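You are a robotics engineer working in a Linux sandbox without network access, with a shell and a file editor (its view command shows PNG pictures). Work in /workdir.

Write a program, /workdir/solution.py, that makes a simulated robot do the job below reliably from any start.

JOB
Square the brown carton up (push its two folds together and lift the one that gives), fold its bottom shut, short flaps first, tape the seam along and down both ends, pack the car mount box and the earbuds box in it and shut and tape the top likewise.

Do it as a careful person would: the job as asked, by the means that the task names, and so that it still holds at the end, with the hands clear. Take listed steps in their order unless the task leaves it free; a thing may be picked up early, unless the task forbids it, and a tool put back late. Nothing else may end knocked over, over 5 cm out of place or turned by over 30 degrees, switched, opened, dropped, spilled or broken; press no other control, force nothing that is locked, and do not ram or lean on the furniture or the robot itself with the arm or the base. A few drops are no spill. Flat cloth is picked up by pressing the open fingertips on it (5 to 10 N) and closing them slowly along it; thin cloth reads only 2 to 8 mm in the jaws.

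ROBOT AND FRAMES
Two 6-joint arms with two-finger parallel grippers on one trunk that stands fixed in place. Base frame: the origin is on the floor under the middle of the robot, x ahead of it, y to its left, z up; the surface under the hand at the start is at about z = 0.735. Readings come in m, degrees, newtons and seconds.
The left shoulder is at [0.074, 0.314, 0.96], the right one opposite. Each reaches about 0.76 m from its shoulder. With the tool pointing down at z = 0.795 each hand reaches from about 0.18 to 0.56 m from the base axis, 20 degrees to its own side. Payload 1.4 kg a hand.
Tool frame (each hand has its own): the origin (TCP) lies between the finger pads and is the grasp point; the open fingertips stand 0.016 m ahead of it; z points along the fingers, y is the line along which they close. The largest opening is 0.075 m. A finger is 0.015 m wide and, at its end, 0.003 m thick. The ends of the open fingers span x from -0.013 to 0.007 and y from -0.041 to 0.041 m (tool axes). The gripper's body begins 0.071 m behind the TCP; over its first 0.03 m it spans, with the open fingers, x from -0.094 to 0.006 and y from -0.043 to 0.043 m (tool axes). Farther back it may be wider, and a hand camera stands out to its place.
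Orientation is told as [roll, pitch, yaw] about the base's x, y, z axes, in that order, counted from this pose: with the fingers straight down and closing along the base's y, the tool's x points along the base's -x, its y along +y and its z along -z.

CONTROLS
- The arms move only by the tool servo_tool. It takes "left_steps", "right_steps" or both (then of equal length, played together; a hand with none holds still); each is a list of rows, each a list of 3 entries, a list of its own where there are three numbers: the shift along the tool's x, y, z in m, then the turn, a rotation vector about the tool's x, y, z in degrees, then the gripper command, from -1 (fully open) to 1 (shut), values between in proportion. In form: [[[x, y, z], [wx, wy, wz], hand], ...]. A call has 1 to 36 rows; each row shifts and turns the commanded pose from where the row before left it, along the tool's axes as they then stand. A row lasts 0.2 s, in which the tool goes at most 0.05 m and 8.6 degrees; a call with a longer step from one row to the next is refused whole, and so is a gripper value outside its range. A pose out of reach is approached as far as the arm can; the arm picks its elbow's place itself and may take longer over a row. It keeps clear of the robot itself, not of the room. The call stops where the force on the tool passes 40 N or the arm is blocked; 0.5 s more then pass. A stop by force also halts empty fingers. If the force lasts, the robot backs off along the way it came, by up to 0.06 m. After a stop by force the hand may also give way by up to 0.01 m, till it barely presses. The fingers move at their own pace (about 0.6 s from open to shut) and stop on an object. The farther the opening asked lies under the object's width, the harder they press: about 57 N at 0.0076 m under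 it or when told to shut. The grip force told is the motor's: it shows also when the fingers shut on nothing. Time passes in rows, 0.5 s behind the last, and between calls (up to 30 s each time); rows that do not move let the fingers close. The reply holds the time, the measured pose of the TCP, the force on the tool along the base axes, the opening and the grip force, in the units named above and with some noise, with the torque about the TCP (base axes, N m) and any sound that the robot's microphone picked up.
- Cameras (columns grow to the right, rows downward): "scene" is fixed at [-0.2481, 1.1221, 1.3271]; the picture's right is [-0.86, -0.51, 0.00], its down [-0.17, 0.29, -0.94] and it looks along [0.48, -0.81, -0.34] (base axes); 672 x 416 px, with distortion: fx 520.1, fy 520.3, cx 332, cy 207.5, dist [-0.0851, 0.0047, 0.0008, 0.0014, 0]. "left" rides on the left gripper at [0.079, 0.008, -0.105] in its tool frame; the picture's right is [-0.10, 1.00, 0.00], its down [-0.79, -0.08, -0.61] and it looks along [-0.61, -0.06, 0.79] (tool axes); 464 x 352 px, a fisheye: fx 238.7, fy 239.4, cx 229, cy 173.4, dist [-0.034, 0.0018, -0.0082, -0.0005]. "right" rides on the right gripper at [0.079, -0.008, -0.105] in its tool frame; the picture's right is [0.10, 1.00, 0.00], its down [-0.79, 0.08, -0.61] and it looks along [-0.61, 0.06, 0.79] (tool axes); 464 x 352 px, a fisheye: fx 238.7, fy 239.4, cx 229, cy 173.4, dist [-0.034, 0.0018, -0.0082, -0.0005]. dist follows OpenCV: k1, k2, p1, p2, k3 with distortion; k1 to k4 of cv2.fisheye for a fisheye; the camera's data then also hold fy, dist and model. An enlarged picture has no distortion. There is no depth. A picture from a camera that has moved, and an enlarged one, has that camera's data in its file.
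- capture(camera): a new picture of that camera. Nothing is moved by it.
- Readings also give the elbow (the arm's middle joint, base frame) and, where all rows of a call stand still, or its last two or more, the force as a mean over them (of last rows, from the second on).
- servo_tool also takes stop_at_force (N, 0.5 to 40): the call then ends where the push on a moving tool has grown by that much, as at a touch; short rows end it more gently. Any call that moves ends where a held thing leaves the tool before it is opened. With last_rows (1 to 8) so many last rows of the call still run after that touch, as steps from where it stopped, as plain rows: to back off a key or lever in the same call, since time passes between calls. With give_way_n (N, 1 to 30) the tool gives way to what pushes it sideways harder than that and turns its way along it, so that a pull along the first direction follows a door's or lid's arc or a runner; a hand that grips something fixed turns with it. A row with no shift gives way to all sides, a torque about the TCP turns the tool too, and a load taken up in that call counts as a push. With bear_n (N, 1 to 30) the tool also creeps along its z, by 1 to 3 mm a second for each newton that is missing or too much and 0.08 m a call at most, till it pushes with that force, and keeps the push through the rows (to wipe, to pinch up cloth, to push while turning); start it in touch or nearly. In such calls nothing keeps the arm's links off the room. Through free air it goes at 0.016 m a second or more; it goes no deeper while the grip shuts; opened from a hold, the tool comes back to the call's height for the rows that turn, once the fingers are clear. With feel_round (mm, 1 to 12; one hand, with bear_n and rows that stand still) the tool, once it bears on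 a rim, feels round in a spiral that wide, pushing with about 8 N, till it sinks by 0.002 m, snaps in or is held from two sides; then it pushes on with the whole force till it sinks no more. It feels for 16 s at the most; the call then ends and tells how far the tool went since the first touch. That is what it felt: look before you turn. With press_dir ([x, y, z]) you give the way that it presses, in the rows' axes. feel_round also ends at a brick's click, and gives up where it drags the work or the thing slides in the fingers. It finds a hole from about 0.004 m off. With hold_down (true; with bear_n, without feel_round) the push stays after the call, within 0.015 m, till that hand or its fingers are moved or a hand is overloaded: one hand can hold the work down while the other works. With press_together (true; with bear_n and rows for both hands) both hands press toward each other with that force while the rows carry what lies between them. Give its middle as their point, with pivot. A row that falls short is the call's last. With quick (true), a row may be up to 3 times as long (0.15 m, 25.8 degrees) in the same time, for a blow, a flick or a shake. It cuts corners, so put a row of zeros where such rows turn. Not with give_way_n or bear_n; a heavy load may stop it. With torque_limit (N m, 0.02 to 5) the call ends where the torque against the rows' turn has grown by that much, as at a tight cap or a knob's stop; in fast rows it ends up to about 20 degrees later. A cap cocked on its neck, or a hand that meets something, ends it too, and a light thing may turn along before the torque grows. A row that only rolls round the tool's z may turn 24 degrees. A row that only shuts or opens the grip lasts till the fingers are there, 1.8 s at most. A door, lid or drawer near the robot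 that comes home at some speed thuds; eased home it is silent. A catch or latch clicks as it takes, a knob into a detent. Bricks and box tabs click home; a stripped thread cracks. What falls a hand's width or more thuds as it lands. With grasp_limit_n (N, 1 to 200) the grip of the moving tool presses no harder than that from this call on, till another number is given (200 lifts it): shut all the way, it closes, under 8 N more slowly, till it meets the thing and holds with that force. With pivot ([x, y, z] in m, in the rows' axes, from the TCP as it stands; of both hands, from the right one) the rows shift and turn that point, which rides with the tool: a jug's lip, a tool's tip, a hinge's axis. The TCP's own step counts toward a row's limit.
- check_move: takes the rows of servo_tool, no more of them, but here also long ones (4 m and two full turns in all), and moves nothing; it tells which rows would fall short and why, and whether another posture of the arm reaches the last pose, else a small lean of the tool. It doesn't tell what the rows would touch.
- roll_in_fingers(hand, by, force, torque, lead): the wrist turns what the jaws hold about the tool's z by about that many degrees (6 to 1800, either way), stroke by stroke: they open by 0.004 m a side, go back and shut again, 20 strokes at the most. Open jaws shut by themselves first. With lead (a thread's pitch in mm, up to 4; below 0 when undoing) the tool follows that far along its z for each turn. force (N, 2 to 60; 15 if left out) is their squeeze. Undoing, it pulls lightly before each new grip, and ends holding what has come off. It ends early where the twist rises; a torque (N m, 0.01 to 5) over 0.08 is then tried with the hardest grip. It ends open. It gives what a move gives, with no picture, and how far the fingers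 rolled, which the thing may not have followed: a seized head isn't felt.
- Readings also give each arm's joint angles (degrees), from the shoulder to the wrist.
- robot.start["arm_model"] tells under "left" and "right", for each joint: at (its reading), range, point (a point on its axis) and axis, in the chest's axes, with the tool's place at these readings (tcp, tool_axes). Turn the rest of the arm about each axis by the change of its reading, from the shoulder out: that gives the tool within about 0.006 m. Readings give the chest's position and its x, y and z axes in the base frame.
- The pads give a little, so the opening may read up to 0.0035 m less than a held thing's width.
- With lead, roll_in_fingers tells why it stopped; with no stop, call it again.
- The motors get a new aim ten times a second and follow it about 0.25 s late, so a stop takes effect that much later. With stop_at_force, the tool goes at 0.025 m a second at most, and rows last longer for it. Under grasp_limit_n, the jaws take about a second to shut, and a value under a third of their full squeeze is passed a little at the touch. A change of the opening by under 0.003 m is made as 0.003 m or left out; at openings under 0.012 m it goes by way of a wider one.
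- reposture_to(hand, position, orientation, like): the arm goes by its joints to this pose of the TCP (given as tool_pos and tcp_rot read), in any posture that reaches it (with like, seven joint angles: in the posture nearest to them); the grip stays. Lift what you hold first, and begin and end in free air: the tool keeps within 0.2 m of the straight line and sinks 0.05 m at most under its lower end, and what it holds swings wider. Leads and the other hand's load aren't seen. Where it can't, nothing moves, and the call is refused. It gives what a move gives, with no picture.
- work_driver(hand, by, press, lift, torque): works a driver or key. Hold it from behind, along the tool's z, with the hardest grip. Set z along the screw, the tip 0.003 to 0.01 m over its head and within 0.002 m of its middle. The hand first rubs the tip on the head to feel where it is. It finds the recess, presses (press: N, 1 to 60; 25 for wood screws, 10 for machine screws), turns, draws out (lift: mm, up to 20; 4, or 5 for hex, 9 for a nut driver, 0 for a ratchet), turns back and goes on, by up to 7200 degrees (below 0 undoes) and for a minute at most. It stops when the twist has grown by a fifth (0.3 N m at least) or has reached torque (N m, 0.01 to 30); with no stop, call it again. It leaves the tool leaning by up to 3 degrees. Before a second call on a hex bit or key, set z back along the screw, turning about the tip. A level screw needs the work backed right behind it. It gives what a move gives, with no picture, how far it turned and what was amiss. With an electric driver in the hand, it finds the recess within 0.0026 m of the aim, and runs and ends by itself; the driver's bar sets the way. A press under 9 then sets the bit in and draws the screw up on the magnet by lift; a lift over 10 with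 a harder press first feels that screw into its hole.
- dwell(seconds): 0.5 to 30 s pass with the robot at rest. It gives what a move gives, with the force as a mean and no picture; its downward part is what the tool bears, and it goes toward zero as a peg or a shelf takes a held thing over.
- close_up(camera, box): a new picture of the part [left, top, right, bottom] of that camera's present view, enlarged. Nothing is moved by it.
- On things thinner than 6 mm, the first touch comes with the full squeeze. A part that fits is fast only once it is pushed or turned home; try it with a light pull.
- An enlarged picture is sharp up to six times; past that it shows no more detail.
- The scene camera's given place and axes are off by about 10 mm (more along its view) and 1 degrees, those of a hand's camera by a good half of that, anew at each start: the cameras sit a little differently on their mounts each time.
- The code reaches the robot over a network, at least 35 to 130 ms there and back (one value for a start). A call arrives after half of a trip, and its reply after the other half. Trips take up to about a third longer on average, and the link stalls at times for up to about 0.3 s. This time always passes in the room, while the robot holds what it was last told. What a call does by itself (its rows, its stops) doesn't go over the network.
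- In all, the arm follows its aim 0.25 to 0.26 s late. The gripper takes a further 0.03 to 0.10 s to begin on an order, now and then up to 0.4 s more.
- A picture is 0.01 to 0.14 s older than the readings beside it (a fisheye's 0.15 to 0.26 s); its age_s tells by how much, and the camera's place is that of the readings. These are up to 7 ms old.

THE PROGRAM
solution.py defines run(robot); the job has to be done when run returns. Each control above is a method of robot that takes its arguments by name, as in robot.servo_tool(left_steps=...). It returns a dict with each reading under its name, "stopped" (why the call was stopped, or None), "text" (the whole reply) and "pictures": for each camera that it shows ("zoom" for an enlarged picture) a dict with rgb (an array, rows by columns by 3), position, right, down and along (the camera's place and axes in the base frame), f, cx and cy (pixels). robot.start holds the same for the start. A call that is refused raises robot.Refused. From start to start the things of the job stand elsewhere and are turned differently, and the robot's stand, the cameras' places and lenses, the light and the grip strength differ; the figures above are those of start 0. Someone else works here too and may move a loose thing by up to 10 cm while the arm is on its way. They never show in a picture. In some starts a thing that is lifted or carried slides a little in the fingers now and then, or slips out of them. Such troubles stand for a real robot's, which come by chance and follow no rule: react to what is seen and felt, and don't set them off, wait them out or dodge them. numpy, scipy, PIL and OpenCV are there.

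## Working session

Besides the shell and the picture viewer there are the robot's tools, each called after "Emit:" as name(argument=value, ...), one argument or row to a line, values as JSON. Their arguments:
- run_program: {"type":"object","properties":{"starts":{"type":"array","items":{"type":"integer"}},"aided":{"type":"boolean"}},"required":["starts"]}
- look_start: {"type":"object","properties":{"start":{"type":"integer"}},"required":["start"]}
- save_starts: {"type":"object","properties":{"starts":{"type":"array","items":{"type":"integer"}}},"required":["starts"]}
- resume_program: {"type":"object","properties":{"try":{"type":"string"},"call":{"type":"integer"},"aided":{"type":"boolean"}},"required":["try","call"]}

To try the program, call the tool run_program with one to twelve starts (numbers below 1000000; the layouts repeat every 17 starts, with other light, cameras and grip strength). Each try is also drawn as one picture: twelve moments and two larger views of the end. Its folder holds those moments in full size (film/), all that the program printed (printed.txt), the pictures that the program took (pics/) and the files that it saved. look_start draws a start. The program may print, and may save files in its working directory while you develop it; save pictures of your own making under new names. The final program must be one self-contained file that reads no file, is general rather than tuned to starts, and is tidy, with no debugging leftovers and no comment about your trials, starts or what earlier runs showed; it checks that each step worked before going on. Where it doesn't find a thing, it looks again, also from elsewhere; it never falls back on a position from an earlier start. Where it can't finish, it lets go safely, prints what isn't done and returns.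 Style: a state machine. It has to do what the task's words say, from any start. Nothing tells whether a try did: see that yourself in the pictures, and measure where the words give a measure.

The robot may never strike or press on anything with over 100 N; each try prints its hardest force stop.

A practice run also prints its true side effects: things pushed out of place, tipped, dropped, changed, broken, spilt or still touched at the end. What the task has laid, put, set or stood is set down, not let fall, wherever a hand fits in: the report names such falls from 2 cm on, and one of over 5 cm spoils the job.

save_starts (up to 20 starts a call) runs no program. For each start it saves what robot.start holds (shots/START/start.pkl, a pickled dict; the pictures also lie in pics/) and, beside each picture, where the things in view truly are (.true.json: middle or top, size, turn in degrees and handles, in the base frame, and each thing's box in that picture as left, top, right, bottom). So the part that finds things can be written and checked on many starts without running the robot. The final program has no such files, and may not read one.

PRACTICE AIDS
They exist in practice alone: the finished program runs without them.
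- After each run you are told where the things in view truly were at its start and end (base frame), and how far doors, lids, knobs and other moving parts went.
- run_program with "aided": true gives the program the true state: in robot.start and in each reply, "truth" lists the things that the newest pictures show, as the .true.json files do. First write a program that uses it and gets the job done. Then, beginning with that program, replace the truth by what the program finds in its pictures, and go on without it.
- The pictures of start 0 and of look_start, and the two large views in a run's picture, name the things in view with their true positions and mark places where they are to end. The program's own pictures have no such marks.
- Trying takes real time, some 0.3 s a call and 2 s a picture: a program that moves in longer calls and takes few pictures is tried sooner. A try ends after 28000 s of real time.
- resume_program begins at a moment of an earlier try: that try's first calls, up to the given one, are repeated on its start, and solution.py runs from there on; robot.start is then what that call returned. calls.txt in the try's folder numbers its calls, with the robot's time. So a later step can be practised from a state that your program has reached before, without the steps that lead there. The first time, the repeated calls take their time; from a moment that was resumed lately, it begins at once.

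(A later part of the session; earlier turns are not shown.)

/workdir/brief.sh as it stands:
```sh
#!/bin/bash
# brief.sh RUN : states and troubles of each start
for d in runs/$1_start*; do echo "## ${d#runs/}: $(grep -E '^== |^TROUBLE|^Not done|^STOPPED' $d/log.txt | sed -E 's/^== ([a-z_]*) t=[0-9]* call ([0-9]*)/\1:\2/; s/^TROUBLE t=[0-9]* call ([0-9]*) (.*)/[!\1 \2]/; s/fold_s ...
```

Emit:
run_program(
  starts=[12,20,21,22,25,29,31,32,34,35,36,37],
  aided=true,
)

```text
start 12: the program ran to its end; ended at 786 s after 475 calls; force stops 0; side effects: none; picture: runs/096_start12/film.png
truly, at the start (base frame, m): brown carton middle [0.327, -0.257, 0.743], turned -14.0 degrees; car mount box middle [0.261, 0.039, 0.765], turned 18.0 degrees; brown carton inside top [0.316, -0.3, 0.819], turned -14.0 degrees; earbuds box middle [0.416, -0.012, 0.757], turned -47.0 degrees; brown carton left bottom flap middle [0.272, -0.331, 0.749], turned to 0.0 degrees (shut 90.0, open 0.0); brown carton front bottom flap middle [0.305, -0.343, 0.743], turned to 0.0 degrees (shut 90.0, open 0.0); brown carton left wall middle [0.293, -0.249, 0.749], turned to 2.0 degrees (shut 90.0, open 0.0); packing board middle [0.387, -0.32, 0.738], turned -89.0 degrees; brown carton left top flap middle [0.313, -0.166, 0.749], turned to 0.0 degrees (shut 90.0, open 0.0); brown carton front top flap middle [0.348, -0.171, 0.743], turned to 0.0 degrees (shut 90.0, open 0.0); short pink lead middle [0.418, 0.488, 0.737]; brown carton back bottom flap middle [0.451, -0.38, 0.752], turned to 0.0 degrees (shut 90.0, open 0.0); brown carton back wall middle [0.472, -0.293, 0.752], turned to 178.0 degrees (shut 90.0, open 0.0); narrow pink plug middle [0.502, 0.469,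 0.739], turned -90.0 degrees; brown carton back top flap middle [0.494, -0.207, 0.752], turned to 0.0 degrees (shut 90.0, open 0.0); wide pink plug middle [0.501, 0.509, 0.739], turned -90.0 degrees
truly, at the end (base frame, m): brown carton middle [0.345, 0.017, 0.793], turned 90.0 degrees; car mount box middle [0.404, 0.017, 0.769], turned 88.0 degrees; brown carton inside top [0.422, 0.017, 0.749], turned 90.0 degrees; earbuds box middle [0.447, 0.215, 0.751], turned -90.0 degrees; brown carton right top flap middle [0.421, 0.131, 0.878], turned to -0.0 degrees (shut 90.0, open 0.0); packing board middle [0.387, -0.32, 0.738], turned -89.0 degrees; brown carton left top flap middle [0.422, -0.092, 0.878], turned to 1.0 degrees (shut 90.0, open 0.0); brown carton right wall middle [0.422, 0.131, 0.793], turned to 88.7 degrees (shut 90.0, open 0.0); brown carton left wall middle [0.422, -0.093, 0.793], turned to 88.7 degrees (shut 90.0, open 0.0); brown carton front top flap middle [0.345, 0.017, 0.882], turned to -0.7 degrees (shut 90.0, open 0.0); short pink lead middle [0.418, 0.488, 0.737]; brown carton right bottom flap middle [0.422, 0.093, 0.751], turned to 96.6 degrees (shut 90.0, open 0.0); narrow pink plug middle [0.502, 0.469, 0.739], turned -90.0 degrees; brown carton back top flap middle [0.499, 0.021, 0.882], turned to 0.0 degrees (shut 90.0, open 0.0); brown carton left bottom flap middle [0.422, -0.055, 0.752], turned to 97.8 degrees (shut 90.0, open 0.0); wide pink plug middle [0.501, 0.509, 0.739], turned -90.0 degrees
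truly, parts that move: brown carton left bottom flap turns from 90 (shut) to 0 (open) degrees: 0 at the start, 0 to 164.3 on the way, 97.8 at the end; brown carton front bottom flap turns from 90 (shut) to 0 (open) degrees: 0 at the start, -0.4 to 90.8 on the way, 90.7 at the end; brown carton left wall turns from 90 (shut) to 0 (open) degrees: 2 at the start, 2 to 135 on the way, 88.7 at the end; brown carton left top flap turns from 90 (shut) to 0 (open) degrees: 0 at the start, 0 to 3.2 on the way, 1 at the end; brown carton front top flap turns from 90 (shut) to 0 (open) degrees: 0 at the start, -3.1 to 9.4 on the way, -0.7 at the end; brown carton back bottom flap turns from 90 (shut) to 0 (open) degrees: 0 at the start, -15.5 to 90.8 on the way, 90.6 at the end; brown carton back wall turns from 90 (shut) to 0 (open) degrees: 178 at the start, 45 to 178 on the way, 91.3 at the end; brown carton back top flap turns from 90 (shut) to 0 (open) degrees: 0 at the start, -12.1 to 9.8 on the way, 0 at the end

start 20: the program ran to its end; ended at 1246 s after 782 calls; force stops 0; side effects: none; picture: runs/096_start20/film.png
truly, at the start (base frame, m): brown carton middle [0.328, -0.148, 0.743], turned -90.0 degrees; car mount box middle [0.257, 0.044, 0.765], turned -131.0 degrees; brown carton inside top [0.284, -0.148, 0.819], turned -90.0 degrees; earbuds box middle [0.46, 0.151, 0.757], turned 121.0 degrees; brown carton back wall middle [0.329, -0.298, 0.752], turned to 178.0 degrees (shut 90.0, open 0.0); packing board middle [0.378, -0.223, 0.738], turned -90.0 degrees; brown carton left wall middle [0.328, -0.113, 0.749], turned to 2.0 degrees (shut 90.0, open 0.0); brown carton back top flap middle [0.417, -0.297, 0.752], turned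 to 0.0 degrees (shut 90.0, open 0.0); brown carton front top flap middle [0.417, -0.148, 0.743], turned to 0.0 degrees (shut 90.0, open 0.0); brown carton back bottom flap middle [0.24, -0.298, 0.752], turned to 0.0 degrees (shut 90.0, open 0.0); brown carton front bottom flap middle [0.24, -0.148, 0.743], turned to 0.0 degrees (shut 90.0, open 0.0); brown carton left top flap middle [0.413, -0.112, 0.749], turned to 0.0 degrees (shut 90.0, open 0.0); brown carton left bottom flap middle [0.243, -0.113, 0.749], turned to 0.0 degrees (shut 90.0, open 0.0); short pink lead middle [0.419, 0.588, 0.737]; narrow pink plug middle [0.502, 0.569, 0.739], turned -90.0 degrees; short blue lead middle [0.419, 0.673, 0.737]
truly, at the end (base frame, m): brown carton middle [0.499, 0.006, 0.793], turned -86.0 degrees; packing board middle [0.379, -0.223, 0.738], turned -90.0 degrees; brown carton left wall middle [0.414, 0.112, 0.793], turned to 90.5 degrees (shut 90.0, open 0.0); brown carton right wall middle [0.431, -0.111, 0.793], turned to 90.5 degrees (shut 90.0, open 0.0); brown carton left top flap middle [0.417, 0.075, 0.834], turned to 99.0 degrees (shut 90.0, open 0.0); brown carton right top flap middle [0.429, -0.073, 0.834], turned to 99.2 degrees (shut 90.0, open 0.0); brown carton back top flap middle [0.384, -0.002, 0.843], turned to 90.8 degrees (shut 90.0, open 0.0); red tape gun middle [0.374, -0.569, 0.77], turned 11.0 degrees; brown carton back wall middle [0.346, -0.005, 0.793], turned to 89.5 degrees (shut 90.0, open 0.0); brown carton front top flap middle [0.461, 0.003, 0.843], turned to 90.8 degrees (shut 90.0, open 0.0); short pink lead middle [0.419, 0.588, 0.737]; narrow pink plug middle [0.502, 0.569, 0.739], turned -90.0 degrees; wide pink plug middle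 [0.501, 0.609, 0.739], turned -90.0 degrees
truly, parts that move: brown carton back wall turns from 90 (shut) to 0 (open) degrees: 178 at the start, 45 to 178 on the way, 89.5 at the end; brown carton left wall turns from 90 (shut) to 0 (open) degrees: 2 at the start, 2 to 135 on the way, 90.5 at the end; brown carton back top flap turns from 90 (shut) to 0 (open) degrees: 0 at the start, -11 to 90.9 on the way, 90.8 at the end; brown carton front top flap turns from 90 (shut) to 0 (open) degrees: 0 at the start, -1 to 90.9 on the way, 90.8 at the end; brown carton back bottom flap turns from 90 (shut) to 0 (open) degrees: 0 at the start, -14.4 to 90.9 on the way, 90 at the end; brown carton front bottom flap turns from 90 (shut) to 0 (open) degrees: 0 at the start, -0.3 to 90.9 on the way, 90 at the end; brown carton left top flap turns from 90 (shut) to 0 (open) degrees: 0 at the start, 0 to 163.7 on the way, 99 at the end; brown carton left bottom flap turns from 90 (shut) to 0 (open) degrees: 0 at the start, 0 to 162.5 on the way, 95 at the end

start 21: the program ran to its end; ended at 673 s after 434 calls; force stops 0; side effects: none; picture: runs/096_start21/film.png
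truly, at the start (base frame, m): brown carton middle [0.335, -0.168, 0.743], turned -101.0 degrees; car mount box middle [0.334, 0.076, 0.765], turned -123.0 degrees; brown carton inside top [0.291, -0.16, 0.819], turned -101.0 degrees; earbuds box middle [0.406, 0.219, 0.757], turned 39.0 degrees; brown carton left wall middle [0.341, -0.134, 0.749], turned to 2.0 degrees (shut 90.0, open 0.0); brown carton left bottom flap middle [0.258, -0.118, 0.749], turned to 0.0 degrees (shut 90.0, open 0.0); brown carton front bottom flap middle [0.247, -0.152, 0.743], turned to 0.0 degrees (shut 90.0, open 0.0); packing board middle [0.393, -0.18, 0.738], turned -89.0 degrees; brown carton left top flap middle [0.425, -0.149, 0.749], turned to 0.0 degrees (shut 90.0, open 0.0); brown carton front top flap middle [0.422, -0.185, 0.743], turned to 0.0 degrees (shut 90.0, open 0.0); brown carton back wall middle [0.307, -0.316, 0.752], turned to 178.0 degrees (shut 90.0, open 0.0); brown carton back bottom flap middle [0.22, -0.299, 0.752], turned to 0.0 degrees (shut 90.0, open 0.0); brown carton back top flap middle [0.394, -0.332, 0.752], turned to 0.0 degrees (shut 90.0, open 0.0); red tape gun middle [0.391, -0.531, 0.77], turned 11.0 degrees
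truly, at the end (base frame, m): brown carton middle [0.384, -0.067, 0.743], turned -116.0 degrees; car mount box middle [0.263, 0.202, 0.765], turned -30.0 degrees; brown carton inside top [0.344, -0.047, 0.819], turned -116.0 degrees; earbuds box middle [0.406, 0.219, 0.757], turned 39.0 degrees; brown carton back top flap middle [0.397, -0.24, 0.752], turned to 0.6 degrees (shut 90.0, open 0.0); brown carton back wall middle [0.317, -0.201, 0.752], turned to 178.0 degrees (shut 90.0, open 0.0); packing board middle [0.393, -0.18, 0.738], turned -89.0 degrees; brown carton back bottom flap middle [0.237, -0.161, 0.752], turned to 0.0 degrees (shut 90.0, open 0.0); red tape gun middle [0.391, -0.531, 0.77], turned 11.0 degrees; brown carton front top flap middle [0.463, -0.106, 0.743], turned to 0.0 degrees (shut 90.0, open 0.0); brown carton left top flap middle [0.475, -0.073, 0.749], turned to 0.0 degrees (shut 90.0, open 0.0); brown carton left wall middle [0.399, -0.035, 0.749], turned to 2.0 degrees (shut 90.0, open 0.0); brown carton front bottom flap middle [0.304, -0.027, 0.743], turned to 0.0 degrees (shut 90.0, open 0.0); brown carton left bottom flap middle [0.323, 0.003, 0.749], turned to 0.3 degrees (shut 90.0, open 0.0); short pink lead middle [0.419, 0.638, 0.737]; narrow pink plug middle [0.502, 0.619, 0.739], turned -90.0 degrees
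truly, parts that move: brown carton left wall turns from 90 (shut) to 0 (open) degrees: 2 at the start, 2 to 2 on the way, 2 at the end; brown carton left bottom flap turns from 90 (shut) to 0 (open) degrees: 0 at the start, 0 to 0.4 on the way, 0.3 at the end; brown carton front bottom flap turns from 90 (shut) to 0 (open) degrees: 0 at the start, 0 to 0.1 on the way, 0 at the end; brown carton left top flap turns from 90 (shut) to 0 (open) degrees: 0 at the start, 0 to 0 on the way, 0 at the end; brown carton front top flap turns from 90 (shut) to 0 (open) degrees: 0 at the start, 0 to 0 on the way, 0 at the end; brown carton back wall turns from 90 (shut) to 0 (open) degrees: 178 at the start, 178 to 178 on the way, 178 at the end; brown carton back bottom flap turns from 90 (shut) to 0 (open) degrees: 0 at the start, 0 to 0 on the way, 0 at the end; brown carton back top flap turns from 90 (shut) to 0 (open) degrees: 0 at the start, 0 to 0.6 on the way, 0.6 at the end

start 22: the program ran to its end; ended at 1063 s after 654 calls; force stops 0; side effects: none; picture: runs/096_start22/film.png
truly, at the start (base frame, m): brown carton middle [0.491, -0.187, 0.743], turned -61.0 degrees; car mount box middle [0.366, 0.139, 0.765], turned -159.0 degrees; brown carton inside top [0.453, -0.209, 0.819], turned -61.0 degrees; earbuds box middle [0.404, 0.02, 0.757], turned 107.0 degrees; brown carton left bottom flap middle [0.4, -0.198, 0.749], turned to 0.0 degrees (shut 90.0, open 0.0); brown carton front bottom flap middle [0.414, -0.231, 0.743], turned to 0.0 degrees (shut 90.0, open 0.0); brown carton left wall middle [0.474, -0.156, 0.749], turned to 2.0 degrees (shut 90.0, open 0.0); brown carton back bottom flap middle [0.488, -0.361, 0.752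], turned to 0.0 degrees (shut 90.0, open 0.0); packing board middle [0.536, -0.216, 0.738], turned -91.0 degrees; brown carton back wall middle [0.565, -0.317, 0.752], turned to 178.0 degrees (shut 90.0, open 0.0); brown carton left top flap middle [0.548, -0.115, 0.749], turned to 0.0 degrees (shut 90.0, open 0.0); brown carton front top flap middle [0.569, -0.143, 0.743], turned to 0.0 degrees (shut 90.0, open 0.0); brown carton back top flap middle [0.642, -0.274, 0.752], turned to 0.0 degrees (shut 90.0, open 0.0); short pink lead middle [0.569, 0.588, 0.737]; short blue lead middle [0.569, 0.673, 0.737]; red tape gun middle [0.525, -0.566, 0.77], turned 9.0 degrees
truly, at the end (base frame, m): brown carton middle [0.519, 0.003, 0.793], turned -87.0 degrees; brown carton right wall middle [0.447, -0.112, 0.793], turned to 89.9 degrees (shut 90.0, open 0.0); brown carton left wall middle [0.437, 0.111, 0.793], turned to 89.9 degrees (shut 90.0, open 0.0); brown carton right top flap middle [0.445, -0.074, 0.834], turned to 99.6 degrees (shut 90.0, open 0.0); brown carton left top flap middle [0.438, 0.074, 0.834], turned to 99.9 degrees (shut 90.0, open 0.0); packing board middle [0.537, -0.215, 0.738], turned -91.0 degrees; brown carton back top flap middle [0.403, -0.002, 0.844], turned to 90.8 degrees (shut 90.0, open 0.0); brown carton back wall middle [0.365, -0.004, 0.793], turned to 90.1 degrees (shut 90.0, open 0.0); brown carton front top flap middle [0.48, 0.001, 0.843], turned to 90.9 degrees (shut 90.0, open 0.0); brown carton back bottom flap middle [0.403, -0.002, 0.743], turned to 90.0 degrees (shut 90.0, open 0.0); red tape gun middle [0.525, -0.567, 0.77], turned 9.0 degrees; brown carton front bottom flap middle [0.48, 0.001, 0.743], turned to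 90.0 degrees (shut 90.0, open 0.0); short pink lead middle [0.569, 0.588, 0.737]
truly, parts that move: brown carton left bottom flap turns from 90 (shut) to 0 (open) degrees: 0 at the start, 0 to 163.8 on the way, 96 at the end; brown carton front bottom flap turns from 90 (shut) to 0 (open) degrees: 0 at the start, -0.5 to 91 on the way, 90 at the end; brown carton left wall turns from 90 (shut) to 0 (open) degrees: 2 at the start, 2 to 135 on the way, 89.9 at the end; brown carton back bottom flap turns from 90 (shut) to 0 (open) degrees: 0 at the start, -15.2 to 91 on the way, 90 at the end; brown carton back wall turns from 90 (shut) to 0 (open) degrees: 178 at the start, 45 to 178 on the way, 90.1 at the end; brown carton left top flap turns from 90 (shut) to 0 (open) degrees: 0 at the start, 0 to 164.5 on the way, 99.9 at the end; brown carton front top flap turns from 90 (shut) to 0 (open) degrees: 0 at the start, -2.2 to 91 on the way, 90.9 at the end; brown carton back top flap turns from 90 (shut) to 0 (open) degrees: 0 at the start, -14 to 91 on the way, 90.8 at the end

start 25: the program ran to its end; ended at 984 s after 631 calls; force stops 0; side effects: none; picture: runs/096_start25/film.png
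truly, at the start (base frame, m): brown carton middle [0.475, 0.018, 0.743], turned -83.0 degrees; car mount box middle [0.473, 0.197, 0.765], turned -72.0 degrees; brown carton inside top [0.431, 0.012, 0.819], turned -83.0 degrees; earbuds box middle [0.594, 0.204, 0.757], turned 74.0 degrees; brown carton back bottom flap middle [0.405, -0.142, 0.752], turned to 0.0 degrees (shut 90.0, open 0.0); brown carton front bottom flap middle [0.387, 0.007, 0.743], turned to 0.0 degrees (shut 90.0, open 0.0); brown carton left bottom flap middle [0.386, 0.042, 0.749], turned to 0.0 degrees (shut 90.0, open 0.0); brown carton back wall middle [0.493, -0.131, 0.752], turned to 178.0 degrees (shut 90.0, open 0.0); brown carton left wall middle [0.471, 0.053, 0.749], turned to 2.0 degrees (shut 90.0, open 0.0); packing board middle [0.531, -0.126, 0.738], turned -89.0 degrees; brown carton back top flap middle [0.581, -0.121, 0.752], turned to 0.0 degrees (shut 90.0, open 0.0); brown carton front top flap middle [0.563, 0.028, 0.743], turned to 0.0 degrees (shut 90.0, open 0.0); brown carton left top flap middle [0.555, 0.063, 0.749], turned to 0.0 degrees (shut 90.0, open 0.0)
truly, at the end (base frame, m): brown carton middle [0.503, 0.009, 0.793], turned -88.0 degrees; brown carton right wall middle [0.43, -0.105, 0.793], turned to 90.2 degrees (shut 90.0, open 0.0); brown carton right top flap middle [0.429, -0.067, 0.833], turned to 100.2 degrees (shut 90.0, open 0.0); brown carton left wall middle [0.421, 0.119, 0.793], turned to 90.2 degrees (shut 90.0, open 0.0); brown carton left top flap middle [0.423, 0.081, 0.834], turned to 99.2 degrees (shut 90.0, open 0.0); brown carton back top flap middle [0.387, 0.006, 0.844], turned to 90.7 degrees (shut 90.0, open 0.0);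 red tape gun middle [0.531, -0.475, 0.77], turned 11.0 degrees; packing board middle [0.532, -0.126, 0.738], turned -89.0 degrees; brown carton back wall middle [0.349, 0.004, 0.793], turned to 89.8 degrees (shut 90.0, open 0.0); brown carton front top flap middle [0.464, 0.008, 0.843], turned to 90.9 degrees (shut 90.0, open 0.0)
truly, parts that move: brown carton back bottom flap turns from 90 (shut) to 0 (open) degrees: 0 at the start, -14.5 to 90.9 on the way, 90 at the end; brown carton front bottom flap turns from 90 (shut) to 0 (open) degrees: 0 at the start, -0.4 to 91 on the way, 90 at the end; brown carton left bottom flap turns from 90 (shut) to 0 (open) degrees: 0 at the start, 0 to 162.8 on the way, 95.2 at the end; brown carton back wall turns from 90 (shut) to 0 (open) degrees: 178 at the start, 45 to 178 on the way, 89.8 at the end; brown carton left wall turns from 90 (shut) to 0 (open) degrees: 2 at the start, 2 to 135 on the way, 90.2 at the end; brown carton back top flap turns from 90 (shut) to 0 (open) degrees: 0 at the start, -14.5 to 90.9 on the way, 90.7 at the end; brown carton front top flap turns from 90 (shut) to 0 (open) degrees: 0 at the start, -2.1 to 91 on the way, 90.9 at the end; brown carton left top flap turns from 90 (shut) to 0 (open) degrees: 0 at the start, 0 to 164.1 on the way, 99.2 at the end

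start 29: the program ran to its end; ended at 1193 s after 604 calls; force stops 0; side effects: none; picture: runs/096_start29/film.png
truly, at the start (base frame, m): brown carton middle [0.327, -0.257, 0.743], turned -14.0 degrees; car mount box middle [0.261, 0.039, 0.765], turned 18.0 degrees; brown carton inside top [0.316, -0.3, 0.819], turned -14.0 degrees; earbuds box middle [0.416, -0.012, 0.757], turned -47.0 degrees; brown carton front bottom flap middle [0.305, -0.343, 0.743], turned to 0.0 degrees (shut 90.0, open 0.0); brown carton left bottom flap middle [0.272, -0.331, 0.749], turned to 0.0 degrees (shut 90.0, open 0.0); brown carton back bottom flap middle [0.45, -0.38, 0.752], turned to 0.0 degrees (shut 90.0, open 0.0); packing board middle [0.387, -0.321, 0.738], turned -89.0 degrees; short pink lead middle [0.419, 0.488, 0.737]; red tape gun middle [0.386, -0.672, 0.77], turned 11.0 degrees; brown carton left wall middle [0.293, -0.249, 0.749], turned to 2.0 degrees (shut 90.0, open 0.0); brown carton back wall middle [0.472, -0.294, 0.752], turned to 178.0 degrees (shut 90.0, open 0.0); narrow pink plug middle [0.502, 0.469, 0.739], turned -90.0 degrees; wide pink plug middle [0.501, 0.509, 0.739], turned -90.0 degrees; short blue lead middle [0.419, 0.573, 0.737]; narrow blue plug middle [0.502, 0.554, 0.739], turned -90.0 degrees
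truly, at the end (base frame, m): brown carton middle [0.515, 0.011, 0.793], turned -84.0 degrees; packing board middle [0.387, -0.321, 0.738], turned -89.0 degrees; brown carton left wall middle [0.428, 0.112, 0.793], turned to 87.8 degrees (shut 90.0, open 0.0); brown carton right wall middle [0.45, -0.111, 0.793], turned to 87.8 degrees (shut 90.0, open 0.0); brown carton left top flap middle [0.433, 0.075, 0.833], turned to 100.7 degrees (shut 90.0, open 0.0); brown carton right top flap middle [0.445, -0.073, 0.834], turned to 98.8 degrees (shut 90.0, open 0.0); short pink lead middle [0.419, 0.488, 0.737]; brown carton back top flap middle [0.401, -0.006, 0.844], turned to 90.3 degrees (shut 90.0, open 0.0); narrow pink plug middle [0.502, 0.469, 0.739], turned -90.0 degrees; brown carton back wall middle [0.363, -0.009, 0.793], turned to 92.2 degrees (shut 90.0, open 0.0); brown carton front top flap middle [0.477, 0.007, 0.844], turned to 90.6 degrees (shut 90.0, open 0.0); wide pink plug middle [0.501, 0.509, 0.739], turned -90.0 degrees; short blue lead middle [0.419, 0.573, 0.737]; narrow blue plug middle [0.502, 0.554, 0.739], turned -90.0 degrees; wide blue plug middle [0.501, 0.594, 0.739], turned -90.0 degrees; red tape gun middle [0.391, -0.667, 0.77], turned 11.0 degrees
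truly, parts that move: brown carton front bottom flap turns from 90 (shut) to 0 (open) degrees: 0 at the start, -1.7 to 90.6 on the way, 90 at the end; brown carton left bottom flap turns from 90 (shut) to 0 (open) degrees: 0 at the start, 0 to 166 on the way, 97 at the end; brown carton back bottom flap turns from 90 (shut) to 0 (open) degrees: 0 at the start, -15 to 90.7 on the way, 90 at the end; brown carton left wall turns from 90 (shut) to 0 (open) degrees: 2 at the start, 2 to 135 on the way, 87.8 at the end; brown carton back wall turns from 90 (shut) to 0 (open) degrees: 178 at the start, 45 to 178 on the way, 92.2 at the end; brown carton back top flap turns from 90 (shut) to 0 (open) degrees: 0 at the start, -11.4 to 90.6 on the way, 90.3 at the end; brown carton right top flap turns from 90 (shut) to 0 (open) degrees: -0 at the start, -0 to 163.3 on the way, 98.8 at the end; brown carton front top flap turns from 90 (shut) to 0 (open) degrees: 0 at the start, -1.9 to 90.7 on the way, 90.6 at the end

start 31: the program ran to its end; ended at 1010 s after 561 calls; force stops 1, the hardest at 40 N; side effects: none; picture: runs/096_start31/film.png
truly, at the start (base frame, m): brown carton middle [0.368, -0.108, 0.743], turned -85.0 degrees; car mount box middle [0.334, 0.151, 0.765], turned -102.0 degrees; brown carton inside top [0.323, -0.112, 0.819], turned -85.0 degrees; earbuds box middle [0.474, 0.082, 0.757], turned 105.0 degrees; brown carton front bottom flap middle [0.279, -0.115, 0.743], turned to 0.0 degrees (shut 90.0, open 0.0); brown carton left bottom flap middle [0.28, -0.08, 0.749], turned to 0.0 degrees (shut 90.0, open 0.0); brown carton back bottom flap middle [0.292, -0.265, 0.752], turned to 0.0 degrees (shut 90.0,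 open 0.0); brown carton left wall middle [0.365, -0.073, 0.749], turned to 2.0 degrees (shut 90.0, open 0.0); brown carton back wall middle [0.38, -0.257, 0.752], turned to 178.0 degrees (shut 90.0, open 0.0); packing board middle [0.435, -0.246, 0.738], turned -91.0 degrees; brown carton front top flap middle [0.456, -0.1, 0.743], turned to 0.0 degrees (shut 90.0, open 0.0); brown carton left top flap middle [0.449, -0.066, 0.749], turned to 0.0 degrees (shut 90.0, open 0.0); brown carton back top flap middle [0.469, -0.25, 0.752], turned to 0.0 degrees (shut 90.0, open 0.0); short pink lead middle [0.469, 0.538, 0.737]; short blue lead middle [0.469, 0.623, 0.737]; narrow pink plug middle [0.552, 0.519, 0.739], turned -90.0 degrees
truly, at the end (base frame, m): brown carton middle [0.498, 0.006, 0.793], turned -86.0 degrees; packing board middle [0.435, -0.246, 0.738], turned -91.0 degrees; brown carton left wall middle [0.414, 0.115, 0.793], turned to 91.6 degrees (shut 90.0, open 0.0); brown carton left top flap middle [0.415, 0.077, 0.835], turned to 98.0 degrees (shut 90.0, open 0.0); brown carton right wall middle [0.429, -0.108, 0.793], turned to 91.6 degrees (shut 90.0, open 0.0); brown carton right top flap middle [0.428, -0.071, 0.834], turned to 99.8 degrees (shut 90.0, open 0.0); brown carton back top flap middle [0.383, 0.003, 0.844], turned to 90.4 degrees (shut 90.0, open 0.0); brown carton back wall middle [0.345, 0.0, 0.793], turned to 88.4 degrees (shut 90.0, open 0.0); brown carton front top flap middle [0.46, 0.004, 0.844], turned to 90.7 degrees (shut 90.0, open 0.0); short pink lead middle [0.469, 0.538, 0.737]; red tape gun middle [0.425, -0.598, 0.77], turned 10.0 degrees; narrow pink plug middle [0.552, 0.519, 0.739], turned -90.0 degrees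; wide pink plug middle [0.551, 0.559, 0.739], turned -90.0 degrees; short blue lead middle [0.469, 0.623, 0.737]; narrow blue plug middle [0.552, 0.604, 0.739], turned -90.0 degrees
truly, parts that move: brown carton front bottom flap turns from 90 (shut) to 0 (open) degrees: 0 at the start, 0 to 90.6 on the way, 90 at the end; brown carton left bottom flap turns from 90 (shut) to 0 (open) degrees: 0 at the start, 0 to 162.8 on the way, 95 at the end; brown carton back bottom flap turns from 90 (shut) to 0 (open) degrees: 0 at the start, -14.5 to 90.6 on the way, 90 at the end; brown carton left wall turns from 90 (shut) to 0 (open) degrees: 2 at the start, 2 to 135 on the way, 91.6 at the end; brown carton back wall turns from 90 (shut) to 0 (open) degrees: 178 at the start, 45 to 178 on the way, 88.4 at the end; brown carton front top flap turns from 90 (shut) to 0 (open) degrees: 0 at the start, -2.2 to 90.7 on the way, 90.7 at the end; brown carton left top flap turns from 90 (shut) to 0 (open) degrees: 0 at the start, 0 to 162.1 on the way, 98 at the end; brown carton back top flap turns from 90 (shut) to 0 (open) degrees: 0 at the start, -8.6 to 90.6 on the way, 90.4 at the end

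start 32: the program ran to its end; ended at 977 s after 580 calls; force stops 0; side effects: none; picture: runs/096_start32/film.png
truly, at the start (base frame, m): brown carton middle [0.418, -0.184, 0.743], turned -80.0 degrees; car mount box middle [0.355, 0.022, 0.765], turned 37.0 degrees; brown carton inside top [0.374, -0.191, 0.819], turned -80.0 degrees; earbuds box middle [0.466, 0.079, 0.757], turned 21.0 degrees; brown carton front bottom flap middle [0.331, -0.199, 0.743], turned to 0.0 degrees (shut 90.0, open 0.0); brown carton left bottom flap middle [0.329, -0.163, 0.749], turned to 0.0 degrees (shut 90.0, open 0.0); brown carton back bottom flap middle [0.356, -0.347, 0.752], turned to 0.0 degrees (shut 90.0, open 0.0); brown carton left wall middle [0.413, -0.149, 0.749], turned to 2.0 degrees (shut 90.0, open 0.0); brown carton back wall middle [0.443, -0.332, 0.752], turned to 178.0 degrees (shut 90.0, open 0.0); packing board middle [0.445, -0.228, 0.738], turned -90.0 degrees; short pink lead middle [0.469, 0.588, 0.737]; brown carton left top flap middle [0.496, -0.135, 0.749], turned to 0.0 degrees (shut 90.0, open 0.0); brown carton front top flap middle [0.506, -0.169, 0.743], turned to 0.0 degrees (shut 90.0, open 0.0); brown carton back top flap middle [0.531, -0.317, 0.752], turned to 0.0 degrees (shut 90.0, open 0.0); narrow pink plug middle [0.552, 0.569, 0.739], turned -90.0 degrees; short blue lead middle [0.469, 0.673, 0.737]
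truly, at the end (base frame, m): brown carton middle [0.487, -0.012, 0.793], turned -91.0 degrees; brown carton left wall middle [0.411, 0.101, 0.793], turned to 89.9 degrees (shut 90.0, open 0.0); brown carton left top flap middle [0.411, 0.063, 0.834], turned to 99.4 degrees (shut 90.0, open 0.0); brown carton right wall middle [0.409, -0.123, 0.793], turned to 89.9 degrees (shut 90.0, open 0.0); brown carton right top flap middle [0.41, -0.085, 0.834], turned to 99.3 degrees (shut 90.0, open 0.0); packing board middle [0.445, -0.228, 0.738], turned -90.0 degrees; brown carton back top flap middle [0.371, -0.011, 0.843], turned to 90.9 degrees (shut 90.0, open 0.0); brown carton front top flap middle [0.449, -0.011, 0.843], turned to 90.9 degrees (shut 90.0, open 0.0); brown carton back wall middle [0.333, -0.01, 0.793], turned to 90.1 degrees (shut 90.0, open 0.0); red tape gun middle [0.438, -0.578, 0.77], turned 11.0 degrees; short pink lead middle [0.469, 0.588, 0.737]; narrow pink plug middle [0.552, 0.569, 0.739], turned -90.0 degrees
truly, parts that move: brown carton front bottom flap turns from 90 (shut) to 0 (open) degrees: 0 at the start, -0.3 to 90.9 on the way, 90.1 at the end; brown carton left bottom flap turns from 90 (shut) to 0 (open) degrees: 0 at the start, 0 to 163.7 on the way, 95.9 at the end; brown carton back bottom flap turns from 90 (shut) to 0 (open) degrees: 0 at the start, -15.1 to 91 on the way, 90 at the end; brown carton left wall turns from 90 (shut) to 0 (open) degrees: 2 at the start, 2 to 135 on the way, 89.9 at the end; brown carton back wall turns from 90 (shut) to 0 (open) degrees: 178 at the start, 45 to 178 on the way, 90.1 at the end; brown carton left top flap turns from 90 (shut) to 0 (open) degrees: 0 at the start, 0 to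 164 on the way, 99.4 at the end; brown carton front top flap turns from 90 (shut) to 0 (open) degrees: 0 at the start, -1.4 to 90.9 on the way, 90.9 at the end; brown carton back top flap turns from 90 (shut) to 0 (open) degrees: 0 at the start, -11.1 to 90.9 on the way, 90.9 at the end

start 34: the program ran to its end; ended at 856 s after 339 calls; force stops 0; side effects: none; picture: runs/096_start34/film.png
truly, at the start (base frame, m): brown carton middle [0.435, -0.01, 0.743], turned -90.0 degrees; car mount box middle [0.335, 0.272, 0.765], turned -138.0 degrees; brown carton inside top [0.39, -0.01, 0.819], turned -90.0 degrees; earbuds box middle [0.555, 0.281, 0.757], turned 176.0 degrees; red tape gun middle [0.479, -0.436, 0.77], turned 10.0 degrees; brown carton right bottom flap middle [0.35, -0.196, 0.745], turned to -0.0 degrees (shut 90.0, open 0.0); brown carton back bottom flap middle [0.346, -0.16, 0.752], turned to 0.0 degrees (shut 90.0, open 0.0); short pink lead middle [0.519, 0.688, 0.737]; brown carton back wall middle [0.435, -0.16, 0.752], turned to 178.0 degrees (shut 90.0, open 0.0); short blue lead middle [0.519, 0.773, 0.737]; narrow pink plug middle [0.602, 0.669, 0.739], turned -90.0 degrees; brown carton back top flap middle [0.524, -0.16, 0.752], turned to 0.0 degrees (shut 90.0, open 0.0); wide pink plug middle [0.601, 0.709, 0.739], turned -90.0 degrees; short white lead middle [0.519, 0.858, 0.737]; packing board middle [0.485, -0.085, 0.738], turned -90.0 degrees
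truly, at the end (base frame, m): brown carton middle [0.331, 0.018, 0.867], turned -85.0 degrees; car mount box middle [0.331, 0.276, 0.765], turned -90.0 degrees; brown carton inside top [0.408, 0.025, 0.912], turned -85.0 degrees; earbuds box middle [0.555, 0.281, 0.757], turned 176.0 degrees; brown carton left wall middle [0.398, 0.138, 0.867], turned to 90.8 degrees (shut 90.0, open 0.0); brown carton left bottom flap middle [0.402, 0.1, 0.908], turned to 99.2 degrees (shut 90.0, open 0.0); brown carton right wall middle [0.418, -0.085, 0.867], turned to 90.8 degrees (shut 90.0, open 0.0); red tape gun middle [0.468, 0.345, 0.768], turned 76.0 degrees; brown carton left top flap middle [0.398, 0.137, 0.783], turned to 1.0 degrees (shut 90.0, open 0.0); brown carton right bottom flap middle [0.414, -0.048, 0.908], turned to 99.9 degrees (shut 90.0, open 0.0); brown carton front bottom flap middle [0.369, 0.022, 0.918], turned to 90.8 degrees (shut 90.0, open 0.0); brown carton right top flap middle [0.418, -0.085, 0.783], turned to 0.1 degrees (shut 90.0, open 0.0); brown carton back bottom flap middle [0.446, 0.031, 0.918], turned to 90.7 degrees (shut 90.0, open 0.0); brown carton back wall middle [0.484, 0.035, 0.867], turned to 89.2 degrees (shut 90.0, open 0.0); brown carton front top flap middle [0.332, 0.018, 0.779], turned to 0.7 degrees (shut 90.0, open 0.0); packing board middle [0.485, -0.085, 0.738], turned -90.0 degrees
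truly, parts that move: brown carton right bottom flap turns from 90 (shut) to 0 (open) degrees: -0 at the start, -0 to 163.7 on the way, 99.9 at the end; brown carton back bottom flap turns from 90 (shut) to 0 (open) degrees: 0 at the start, -14.3 to 90.8 on the way, 90.7 at the end; brown carton back wall turns from 90 (shut) to 0 (open) degrees: 178 at the start, 45 to 178 on the way, 89.2 at the end; brown carton back top flap turns from 90 (shut) to 0 (open) degrees: 0 at the start, -0.5 to 4.4 on the way, 1 at the end; brown carton front top flap turns from 90 (shut) to 0 (open) degrees: 0 at the start, -2.8 to 8.5 on the way, 0.7 at the end; brown carton left top flap turns from 90 (shut) to 0 (open) degrees: 0 at the start, 0 to 1.1 on the way, 1 at the end; brown carton left wall turns from 90 (shut) to 0 (open) degrees: 2 at the start, 2 to 135 on the way, 90.8 at the end; brown carton front bottom flap turns from 90 (shut) to 0 (open) degrees: 0 at the start, -0.1 to 90.8 on the way, 90.8 at the end

start 35: the program ran to its end; ended at 961 s after 584 calls; force stops 0; side effects: none; picture: runs/096_start35/film.png
truly, at the start (base frame, m): brown carton middle [0.494, -0.053, 0.743], turned -80.0 degrees; car mount box middle [0.368, 0.131, 0.765], turned 159.0 degrees; brown carton inside top [0.45, -0.06, 0.819], turned -80.0 degrees; earbuds box middle [0.564, 0.207, 0.757], turned -107.0 degrees; brown carton back bottom flap middle [0.432, -0.216, 0.752], turned to 0.0 degrees (shut 90.0, open 0.0); brown carton right bottom flap middle [0.442, -0.25, 0.745], turned to -0.0 degrees (shut 90.0, open 0.0); brown carton front bottom flap middle [0.407, -0.068, 0.743], turned to 0.0 degrees (shut 90.0, open 0.0); brown carton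 left bottom flap middle [0.405, -0.033, 0.749], turned to 0.0 degrees (shut 90.0, open 0.0); brown carton back wall middle [0.52, -0.201, 0.752], turned to 178.0 degrees (shut 90.0, open 0.0); brown carton right wall middle [0.526, -0.236, 0.745], turned to 2.0 degrees (shut 90.0, open 0.0); packing board middle [0.543, -0.145, 0.738], turned -90.0 degrees; brown carton left wall middle [0.488, -0.018, 0.749], turned to 2.0 degrees (shut 90.0, open 0.0); brown carton back top flap middle [0.607, -0.186, 0.752], turned to 0.0 degrees (shut 90.0, open 0.0); brown carton right top flap middle [0.609, -0.221, 0.745], turned to -0.0 degrees (shut 90.0, open 0.0); brown carton front top flap middle [0.582, -0.038, 0.743], turned to 0.0 degrees (shut 90.0, open 0.0); short pink lead middle [0.569, 0.638, 0.737]
truly, at the end (base frame, m): brown carton middle [0.514, 0.011, 0.793], turned -87.0 degrees; brown carton left wall middle [0.432, 0.12, 0.793], turned to 90.1 degrees (shut 90.0, open 0.0); brown carton left top flap middle [0.434, 0.082, 0.834], turned to 99.2 degrees (shut 90.0, open 0.0); brown carton right wall middle [0.443, -0.104, 0.793], turned to 90.1 degrees (shut 90.0, open 0.0); brown carton right top flap middle [0.441, -0.066, 0.834], turned to 99.9 degrees (shut 90.0, open 0.0); brown carton back top flap middle [0.399, 0.006, 0.844], turned to 90.6 degrees (shut 90.0, open 0.0); packing board middle [0.543, -0.145, 0.738], turned -90.0 degrees; brown carton front top flap middle [0.476, 0.01, 0.843], turned to 90.9 degrees (shut 90.0, open 0.0); brown carton back wall middle [0.361, 0.005, 0.793], turned to 89.9 degrees (shut 90.0, open 0.0); red tape gun middle [0.541, -0.494, 0.77], turned 11.0 degrees
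truly, parts that move: brown carton back bottom flap turns from 90 (shut) to 0 (open) degrees: 0 at the start, -14.2 to 90.9 on the way, 90 at the end; brown carton right bottom flap turns from 90 (shut) to 0 (open) degrees: -0 at the start, -0 to 163.3 on the way, 95.7 at the end; brown carton front bottom flap turns from 90 (shut) to 0 (open) degrees: 0 at the start, 0 to 90.9 on the way, 90.1 at the end; brown carton left bottom flap turns from 90 (shut) to 0 (open) degrees: 0 at the start, 0 to 163.4 on the way, 95.7 at the end; brown carton back wall turns from 90 (shut) to 0 (open) degrees: 178 at the start, 45 to 178 on the way, 89.9 at the end; brown carton right wall turns from 90 (shut) to 0 (open) degrees: 2 at the start, 2 to 135 on the way, 90.1 at the end; brown carton left wall turns from 90 (shut) to 0 (open) degrees: 2 at the start, 2 to 135 on the way, 90.1 at the end; brown carton back top flap turns from 90 (shut) to 0 (open) degrees: 0 at the start, -14.3 to 90.9 on the way, 90.6 at the end

start 36: the program ran to its end; ended at 970 s after 554 calls; force stops 0; side effects: none; picture: runs/096_start36/film.png
truly, at the start (base frame, m): brown carton middle [0.44, -0.005, 0.743], turned -91.0 degrees; car mount box middle [0.344, 0.224, 0.765], turned 51.0 degrees; brown carton inside top [0.395, -0.004, 0.819], turned -91.0 degrees; earbuds box middle [0.566, 0.289, 0.757], turned 146.0 degrees; red tape gun middle [0.478, -0.431, 0.77], turned 9.0 degrees; brown carton right bottom flap middle [0.352, -0.188, 0.745], turned to -0.0 degrees (shut 90.0, open 0.0); brown carton back bottom flap middle [0.349, -0.153, 0.752], turned to 0.0 degrees (shut 90.0, open 0.0); brown carton back wall middle [0.438, -0.155, 0.752],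 turned to 178.0 degrees (shut 90.0, open 0.0); short pink lead middle [0.518, 0.689, 0.737]; brown carton back top flap middle [0.527, -0.156, 0.752], turned to 0.0 degrees (shut 90.0, open 0.0)
truly, at the end (base frame, m): brown carton right wall middle [0.437, -0.117, 0.793], turned to 91.2 degrees (shut 90.0, open 0.0); brown carton right top flap middle [0.438, -0.079, 0.833], turned to 100.6 degrees (shut 90.0, open 0.0); red tape gun middle [0.476, -0.431, 0.77], turned 9.0 degrees; brown carton left wall middle [0.434, 0.107, 0.793], turned to 91.2 degrees (shut 90.0, open 0.0); brown carton left top flap middle [0.434, 0.069, 0.835], turned to 98.3 degrees (shut 90.0, open 0.0); brown carton back top flap middle [0.397, -0.004, 0.844], turned to 90.5 degrees (shut 90.0, open 0.0); brown carton front top flap middle [0.474, -0.006, 0.844], turned to 90.8 degrees (shut 90.0, open 0.0); brown carton back wall middle [0.359, -0.005, 0.793], turned to 88.8 degrees (shut 90.0, open 0.0); packing board middle [0.489, -0.08, 0.738], turned -91.0 degrees
truly, parts that move: brown carton right bottom flap turns from 90 (shut) to 0 (open) degrees: -0 at the start, -0 to 164.2 on the way, 96.2 at the end; brown carton back bottom flap turns from 90 (shut) to 0 (open) degrees: 0 at the start, -15 to 90.7 on the way, 90 at the end; brown carton back wall turns from 90 (shut) to 0 (open) degrees: 178 at the start, 45 to 178 on the way, 88.8 at the end; brown carton back top flap turns from 90 (shut) to 0 (open) degrees: 0 at the start, -12.1 to 90.7 on the way, 90.5 at the end; brown carton front top flap turns from 90 (shut) to 0 (open) degrees: 0 at the start, -2.6 to 90.8 on the way, 90.8 at the end; brown carton left top flap turns from 90 (shut) to 0 (open) degrees: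 0 at the start, 0 to 162.7 on the way, 98.3 at the end; brown carton left wall turns from 90 (shut) to 0 (open) degrees: 2 at the start, 2 to 135 on the way, 91.2 at the end; brown carton front bottom flap turns from 90 (shut) to 0 (open) degrees: 0 at the start, -0.4 to 90.7 on the way, 90 at the end

start 37: the program ran to its end; ended at 923 s after 552 calls; force stops 0; side effects: none; picture: runs/096_start37/film.png
truly, at the start (base frame, m): brown carton middle [0.328, -0.148, 0.743], turned -90.0 degrees; car mount box middle [0.257, 0.044, 0.765], turned -131.0 degrees; brown carton inside top [0.284, -0.148, 0.819], turned -90.0 degrees; earbuds box middle [0.46, 0.151, 0.757], turned 121.0 degrees; brown carton back wall middle [0.329, -0.298, 0.752], turned to 178.0 degrees (shut 90.0, open 0.0); brown carton back bottom flap middle [0.24, -0.298, 0.752], turned to 0.0 degrees (shut 90.0, open 0.0); packing board middle [0.378, -0.223, 0.738], turned -90.0 degrees; brown carton back top flap middle [0.417, -0.297, 0.752], turned to 0.0 degrees (shut 90.0, open 0.0); brown carton front bottom flap middle [0.24, -0.148, 0.743], turned to 0.0 degrees (shut 90.0, open 0.0); brown carton left wall middle [0.328, -0.113, 0.749], turned to 2.0 degrees (shut 90.0, open 0.0); brown carton left bottom flap middle [0.243, -0.113, 0.749], turned to 0.0 degrees (shut 90.0, open 0.0); brown carton front top flap middle [0.417, -0.148, 0.743], turned to 0.0 degrees (shut 90.0, open 0.0); brown carton left top flap middle [0.413, -0.112, 0.749], turned to 0.0 degrees (shut 90.0, open 0.0); short pink lead middle [0.419, 0.588, 0.737]; narrow pink plug middle [0.502, 0.569, 0.739], turned -90.0 degrees; wide pink plug middle [0.501, 0.609, 0.739],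 turned -90.0 degrees
truly, at the end (base frame, m): brown carton middle [0.503, 0.005, 0.793], turned -87.0 degrees; packing board middle [0.379, -0.223, 0.738], turned -90.0 degrees; brown carton left wall middle [0.42, 0.112, 0.793], turned to 89.8 degrees (shut 90.0, open 0.0); brown carton right wall middle [0.433, -0.111, 0.793], turned to 89.8 degrees (shut 90.0, open 0.0); brown carton right top flap middle [0.431, -0.073, 0.834], turned to 99.3 degrees (shut 90.0, open 0.0); brown carton left top flap middle [0.423, 0.075, 0.834], turned to 99.9 degrees (shut 90.0, open 0.0); brown carton back top flap middle [0.388, -0.002, 0.843], turned to 90.9 degrees (shut 90.0, open 0.0); red tape gun middle [0.371, -0.572, 0.77], turned 11.0 degrees; brown carton back wall middle [0.35, -0.004, 0.793], turned to 90.2 degrees (shut 90.0, open 0.0); brown carton front top flap middle [0.465, 0.003, 0.843], turned to 90.9 degrees (shut 90.0, open 0.0); short pink lead middle [0.419, 0.588, 0.737]; narrow pink plug middle [0.502, 0.569, 0.739], turned -90.0 degrees; wide pink plug middle [0.501, 0.609, 0.739], turned -90.0 degrees; short blue lead middle [0.419, 0.673, 0.737]
truly, parts that move: brown carton back wall turns from 90 (shut) to 0 (open) degrees: 178 at the start, 45 to 178 on the way, 90.2 at the end; brown carton back bottom flap turns from 90 (shut) to 0 (open) degrees: 0 at the start, -14.7 to 91 on the way, 90 at the end; brown carton back top flap turns from 90 (shut) to 0 (open) degrees: 0 at the start, -12 to 91 on the way, 90.9 at the end; brown carton front bottom flap turns from 90 (shut) to 0 (open) degrees: 0 at the start, -0.2 to 91 on the way, 90.1 at the end; brown carton left wall turns from 90 (shut) to 0 (open) degrees: 2 at the start,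 2 to 135 on the way, 89.8 at the end; brown carton left bottom flap turns from 90 (shut) to 0 (open) degrees: 0 at the start, 0 to 162.7 on the way, 95.3 at the end; brown carton front top flap turns from 90 (shut) to 0 (open) degrees: 0 at the start, -2.5 to 91 on the way, 90.9 at the end; brown carton left top flap turns from 90 (shut) to 0 (open) degrees: 0 at the start, 0 to 164.4 on the way, 99.9 at the end
```

```bash
cd /workdir; cp -r p p_096
./brief.sh 096 | sed 's/STOPPED [0-9.]* stopped in row [0-9]* ([a-z]* hand): /S:/g; s/stopped in row [0-9]* ([a-z]* hand): //g; s/true_up:[0-9]* //; s/ease:[0-9]* //'
```

```text
## 096_start12:   pf:52 square:79 tip_up:104 fs:125 fl:134 turn_gun:154 tape:173 spin:225 tape:246 S:the held thing left the t [!284 the held thing left the tool; the turn_over:323 tip_up:331 pack:343 pack:372 [!373 there is no room for the earbuds box]  pack:383 [!396 the earbuds box has slid in the fingers]  [!414 there is no room for the earbuds box]  [!421 there is no room for the earbuds box]  [!428 there is no room for the earbuds box]  [!435 there is no room for the earbuds box]  [!442 there is no room for the earbuds box]  [!449 there is no room for the earbuds box] return_gun:456 GAVE UP end:475 
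## 096_start20:   pf:52 square:71 tip_up:97 fs:118 fl:127 turn_gun:148 tape:167 S:the held thing left the t [!182 the held thing left the tool; the tape:219 spin:271 tape:299 [!355 the tape has not stuck] tape:371 [!427 the tape has not stuck] tape:443 turn_over:495 tip_up:503 pack:515 pack:561 fs:607 fl:616 tape:638 spin:690 tape:711 return_gun:763 end:782 
## 096_start21:   pf:35 [!91 the flat carton does not slide into place] pf:101 [!159 the flat carton does not slide into place] pf:169 [!226 the flat carton does not slide into place] pf:236 [!293 the flat carton does not slide into place] pf:303 [!360 the flat carton does not slide into place] pf:370 [!427 the flat carton does not slide into place] GAVE UP end:434 
## 096_start22:   pf:52 square:71 tip_up:96 fs:117 fl:126 turn_gun:148 tape:167 spin:219 tape:240 turn_over:292 tip_up:300 pack:312 pack:358 fs:404 fl:413 tape:433 S:the held thing left the t [!448 the held thing left the tool; the tape:485 spin:537 tape:558 return_gun:610 [!626 a pose was out of reach] return_gun:633 end:654 
## 096_start25:   pf:52 square:63 tip_up:89 fs:110 fl:119 turn_gun:141 tape:160 spin:212 tape:233 turn_over:285 tip_up:293 pack:305 pack:351 fs:380 fl:389 tape:410 S:the held thing left the t [!425 the held thing left the tool; the tape:462 [!506 a pose was out of reach] spin:539 tape:560 return_gun:612 end:631 
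## 096_start29:   pf:52 square:79 [!105 the carton does not stay square] tip_up:115 fs:136 fl:151 turn_gun:173 tape:192 spin:244 tape:286 turn_over:339 tip_up:354 pack:366 pack:395 fs:424 fl:433 tape:460 spin:512 tape:533 return_gun:585 end:604 
## 096_start31:   pf:52 S:the force on the tool pass [!58 the force on the tool passed its l pf:68 square:79 tip_up:106 fs:127 fl:136 turn_gun:159 tape:178 spin:230 tape:251 turn_over:303 tip_up:311 pack:323 pack:352 fs:381 fl:390 tape:416 spin:469 tape:490 return_gun:542 end:561 
## 096_start32:   pf:52 square:71 tip_up:98 fs:119 fl:128 turn_gun:150 tape:169 spin:221 tape:242 turn_over:294 tip_up:302 pack:314 pack:360 fs:406 fl:415 tape:435 spin:487 tape:508 return_gun:561 end:580 
## 096_start34:   pf:35 square:38 [!52 the carton does not open] pf:62 square:65 [!79 the carton does not open] pf:89 square:100 tip_up:127 fs:148 fl:157 turn_gun:180 tape:199 S:the held thing left the t [!236 the held thing left the tool; the return_gun:323 [!332 the tape gun is not found] GAVE UP end:339 
## 096_start35:   pf:52 square:63 tip_up:88 fs:109 fl:118 turn_gun:139 tape:158 spin:210 tape:245 turn_over:297 tip_up:305 pack:317 pack:363 fs:409 fl:418 tape:440 spin:492 tape:513 return_gun:565 end:584 
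## 096_start36:   pf:52 square:55 tip_up:81 fs:102 fl:111 turn_gun:133 tape:152 spin:204 tape:225 turn_over:277 tip_up:285 pack:297 pack:326 fs:355 fl:364 tape:386 S:the held thing left the t [!426 the held thing left the tool; the spin:459 tape:480 return_gun:535 end:554 
## 096_start37:   pf:52 square:63 tip_up:88 fs:109 fl:118 turn_gun:138 tape:157 spin:209 tape:230 turn_over:282 tip_up:290 pack:302 pack:331 fs:377 fl:386 tape:408 spin:460 tape:481 return_gun:533 end:552 
```

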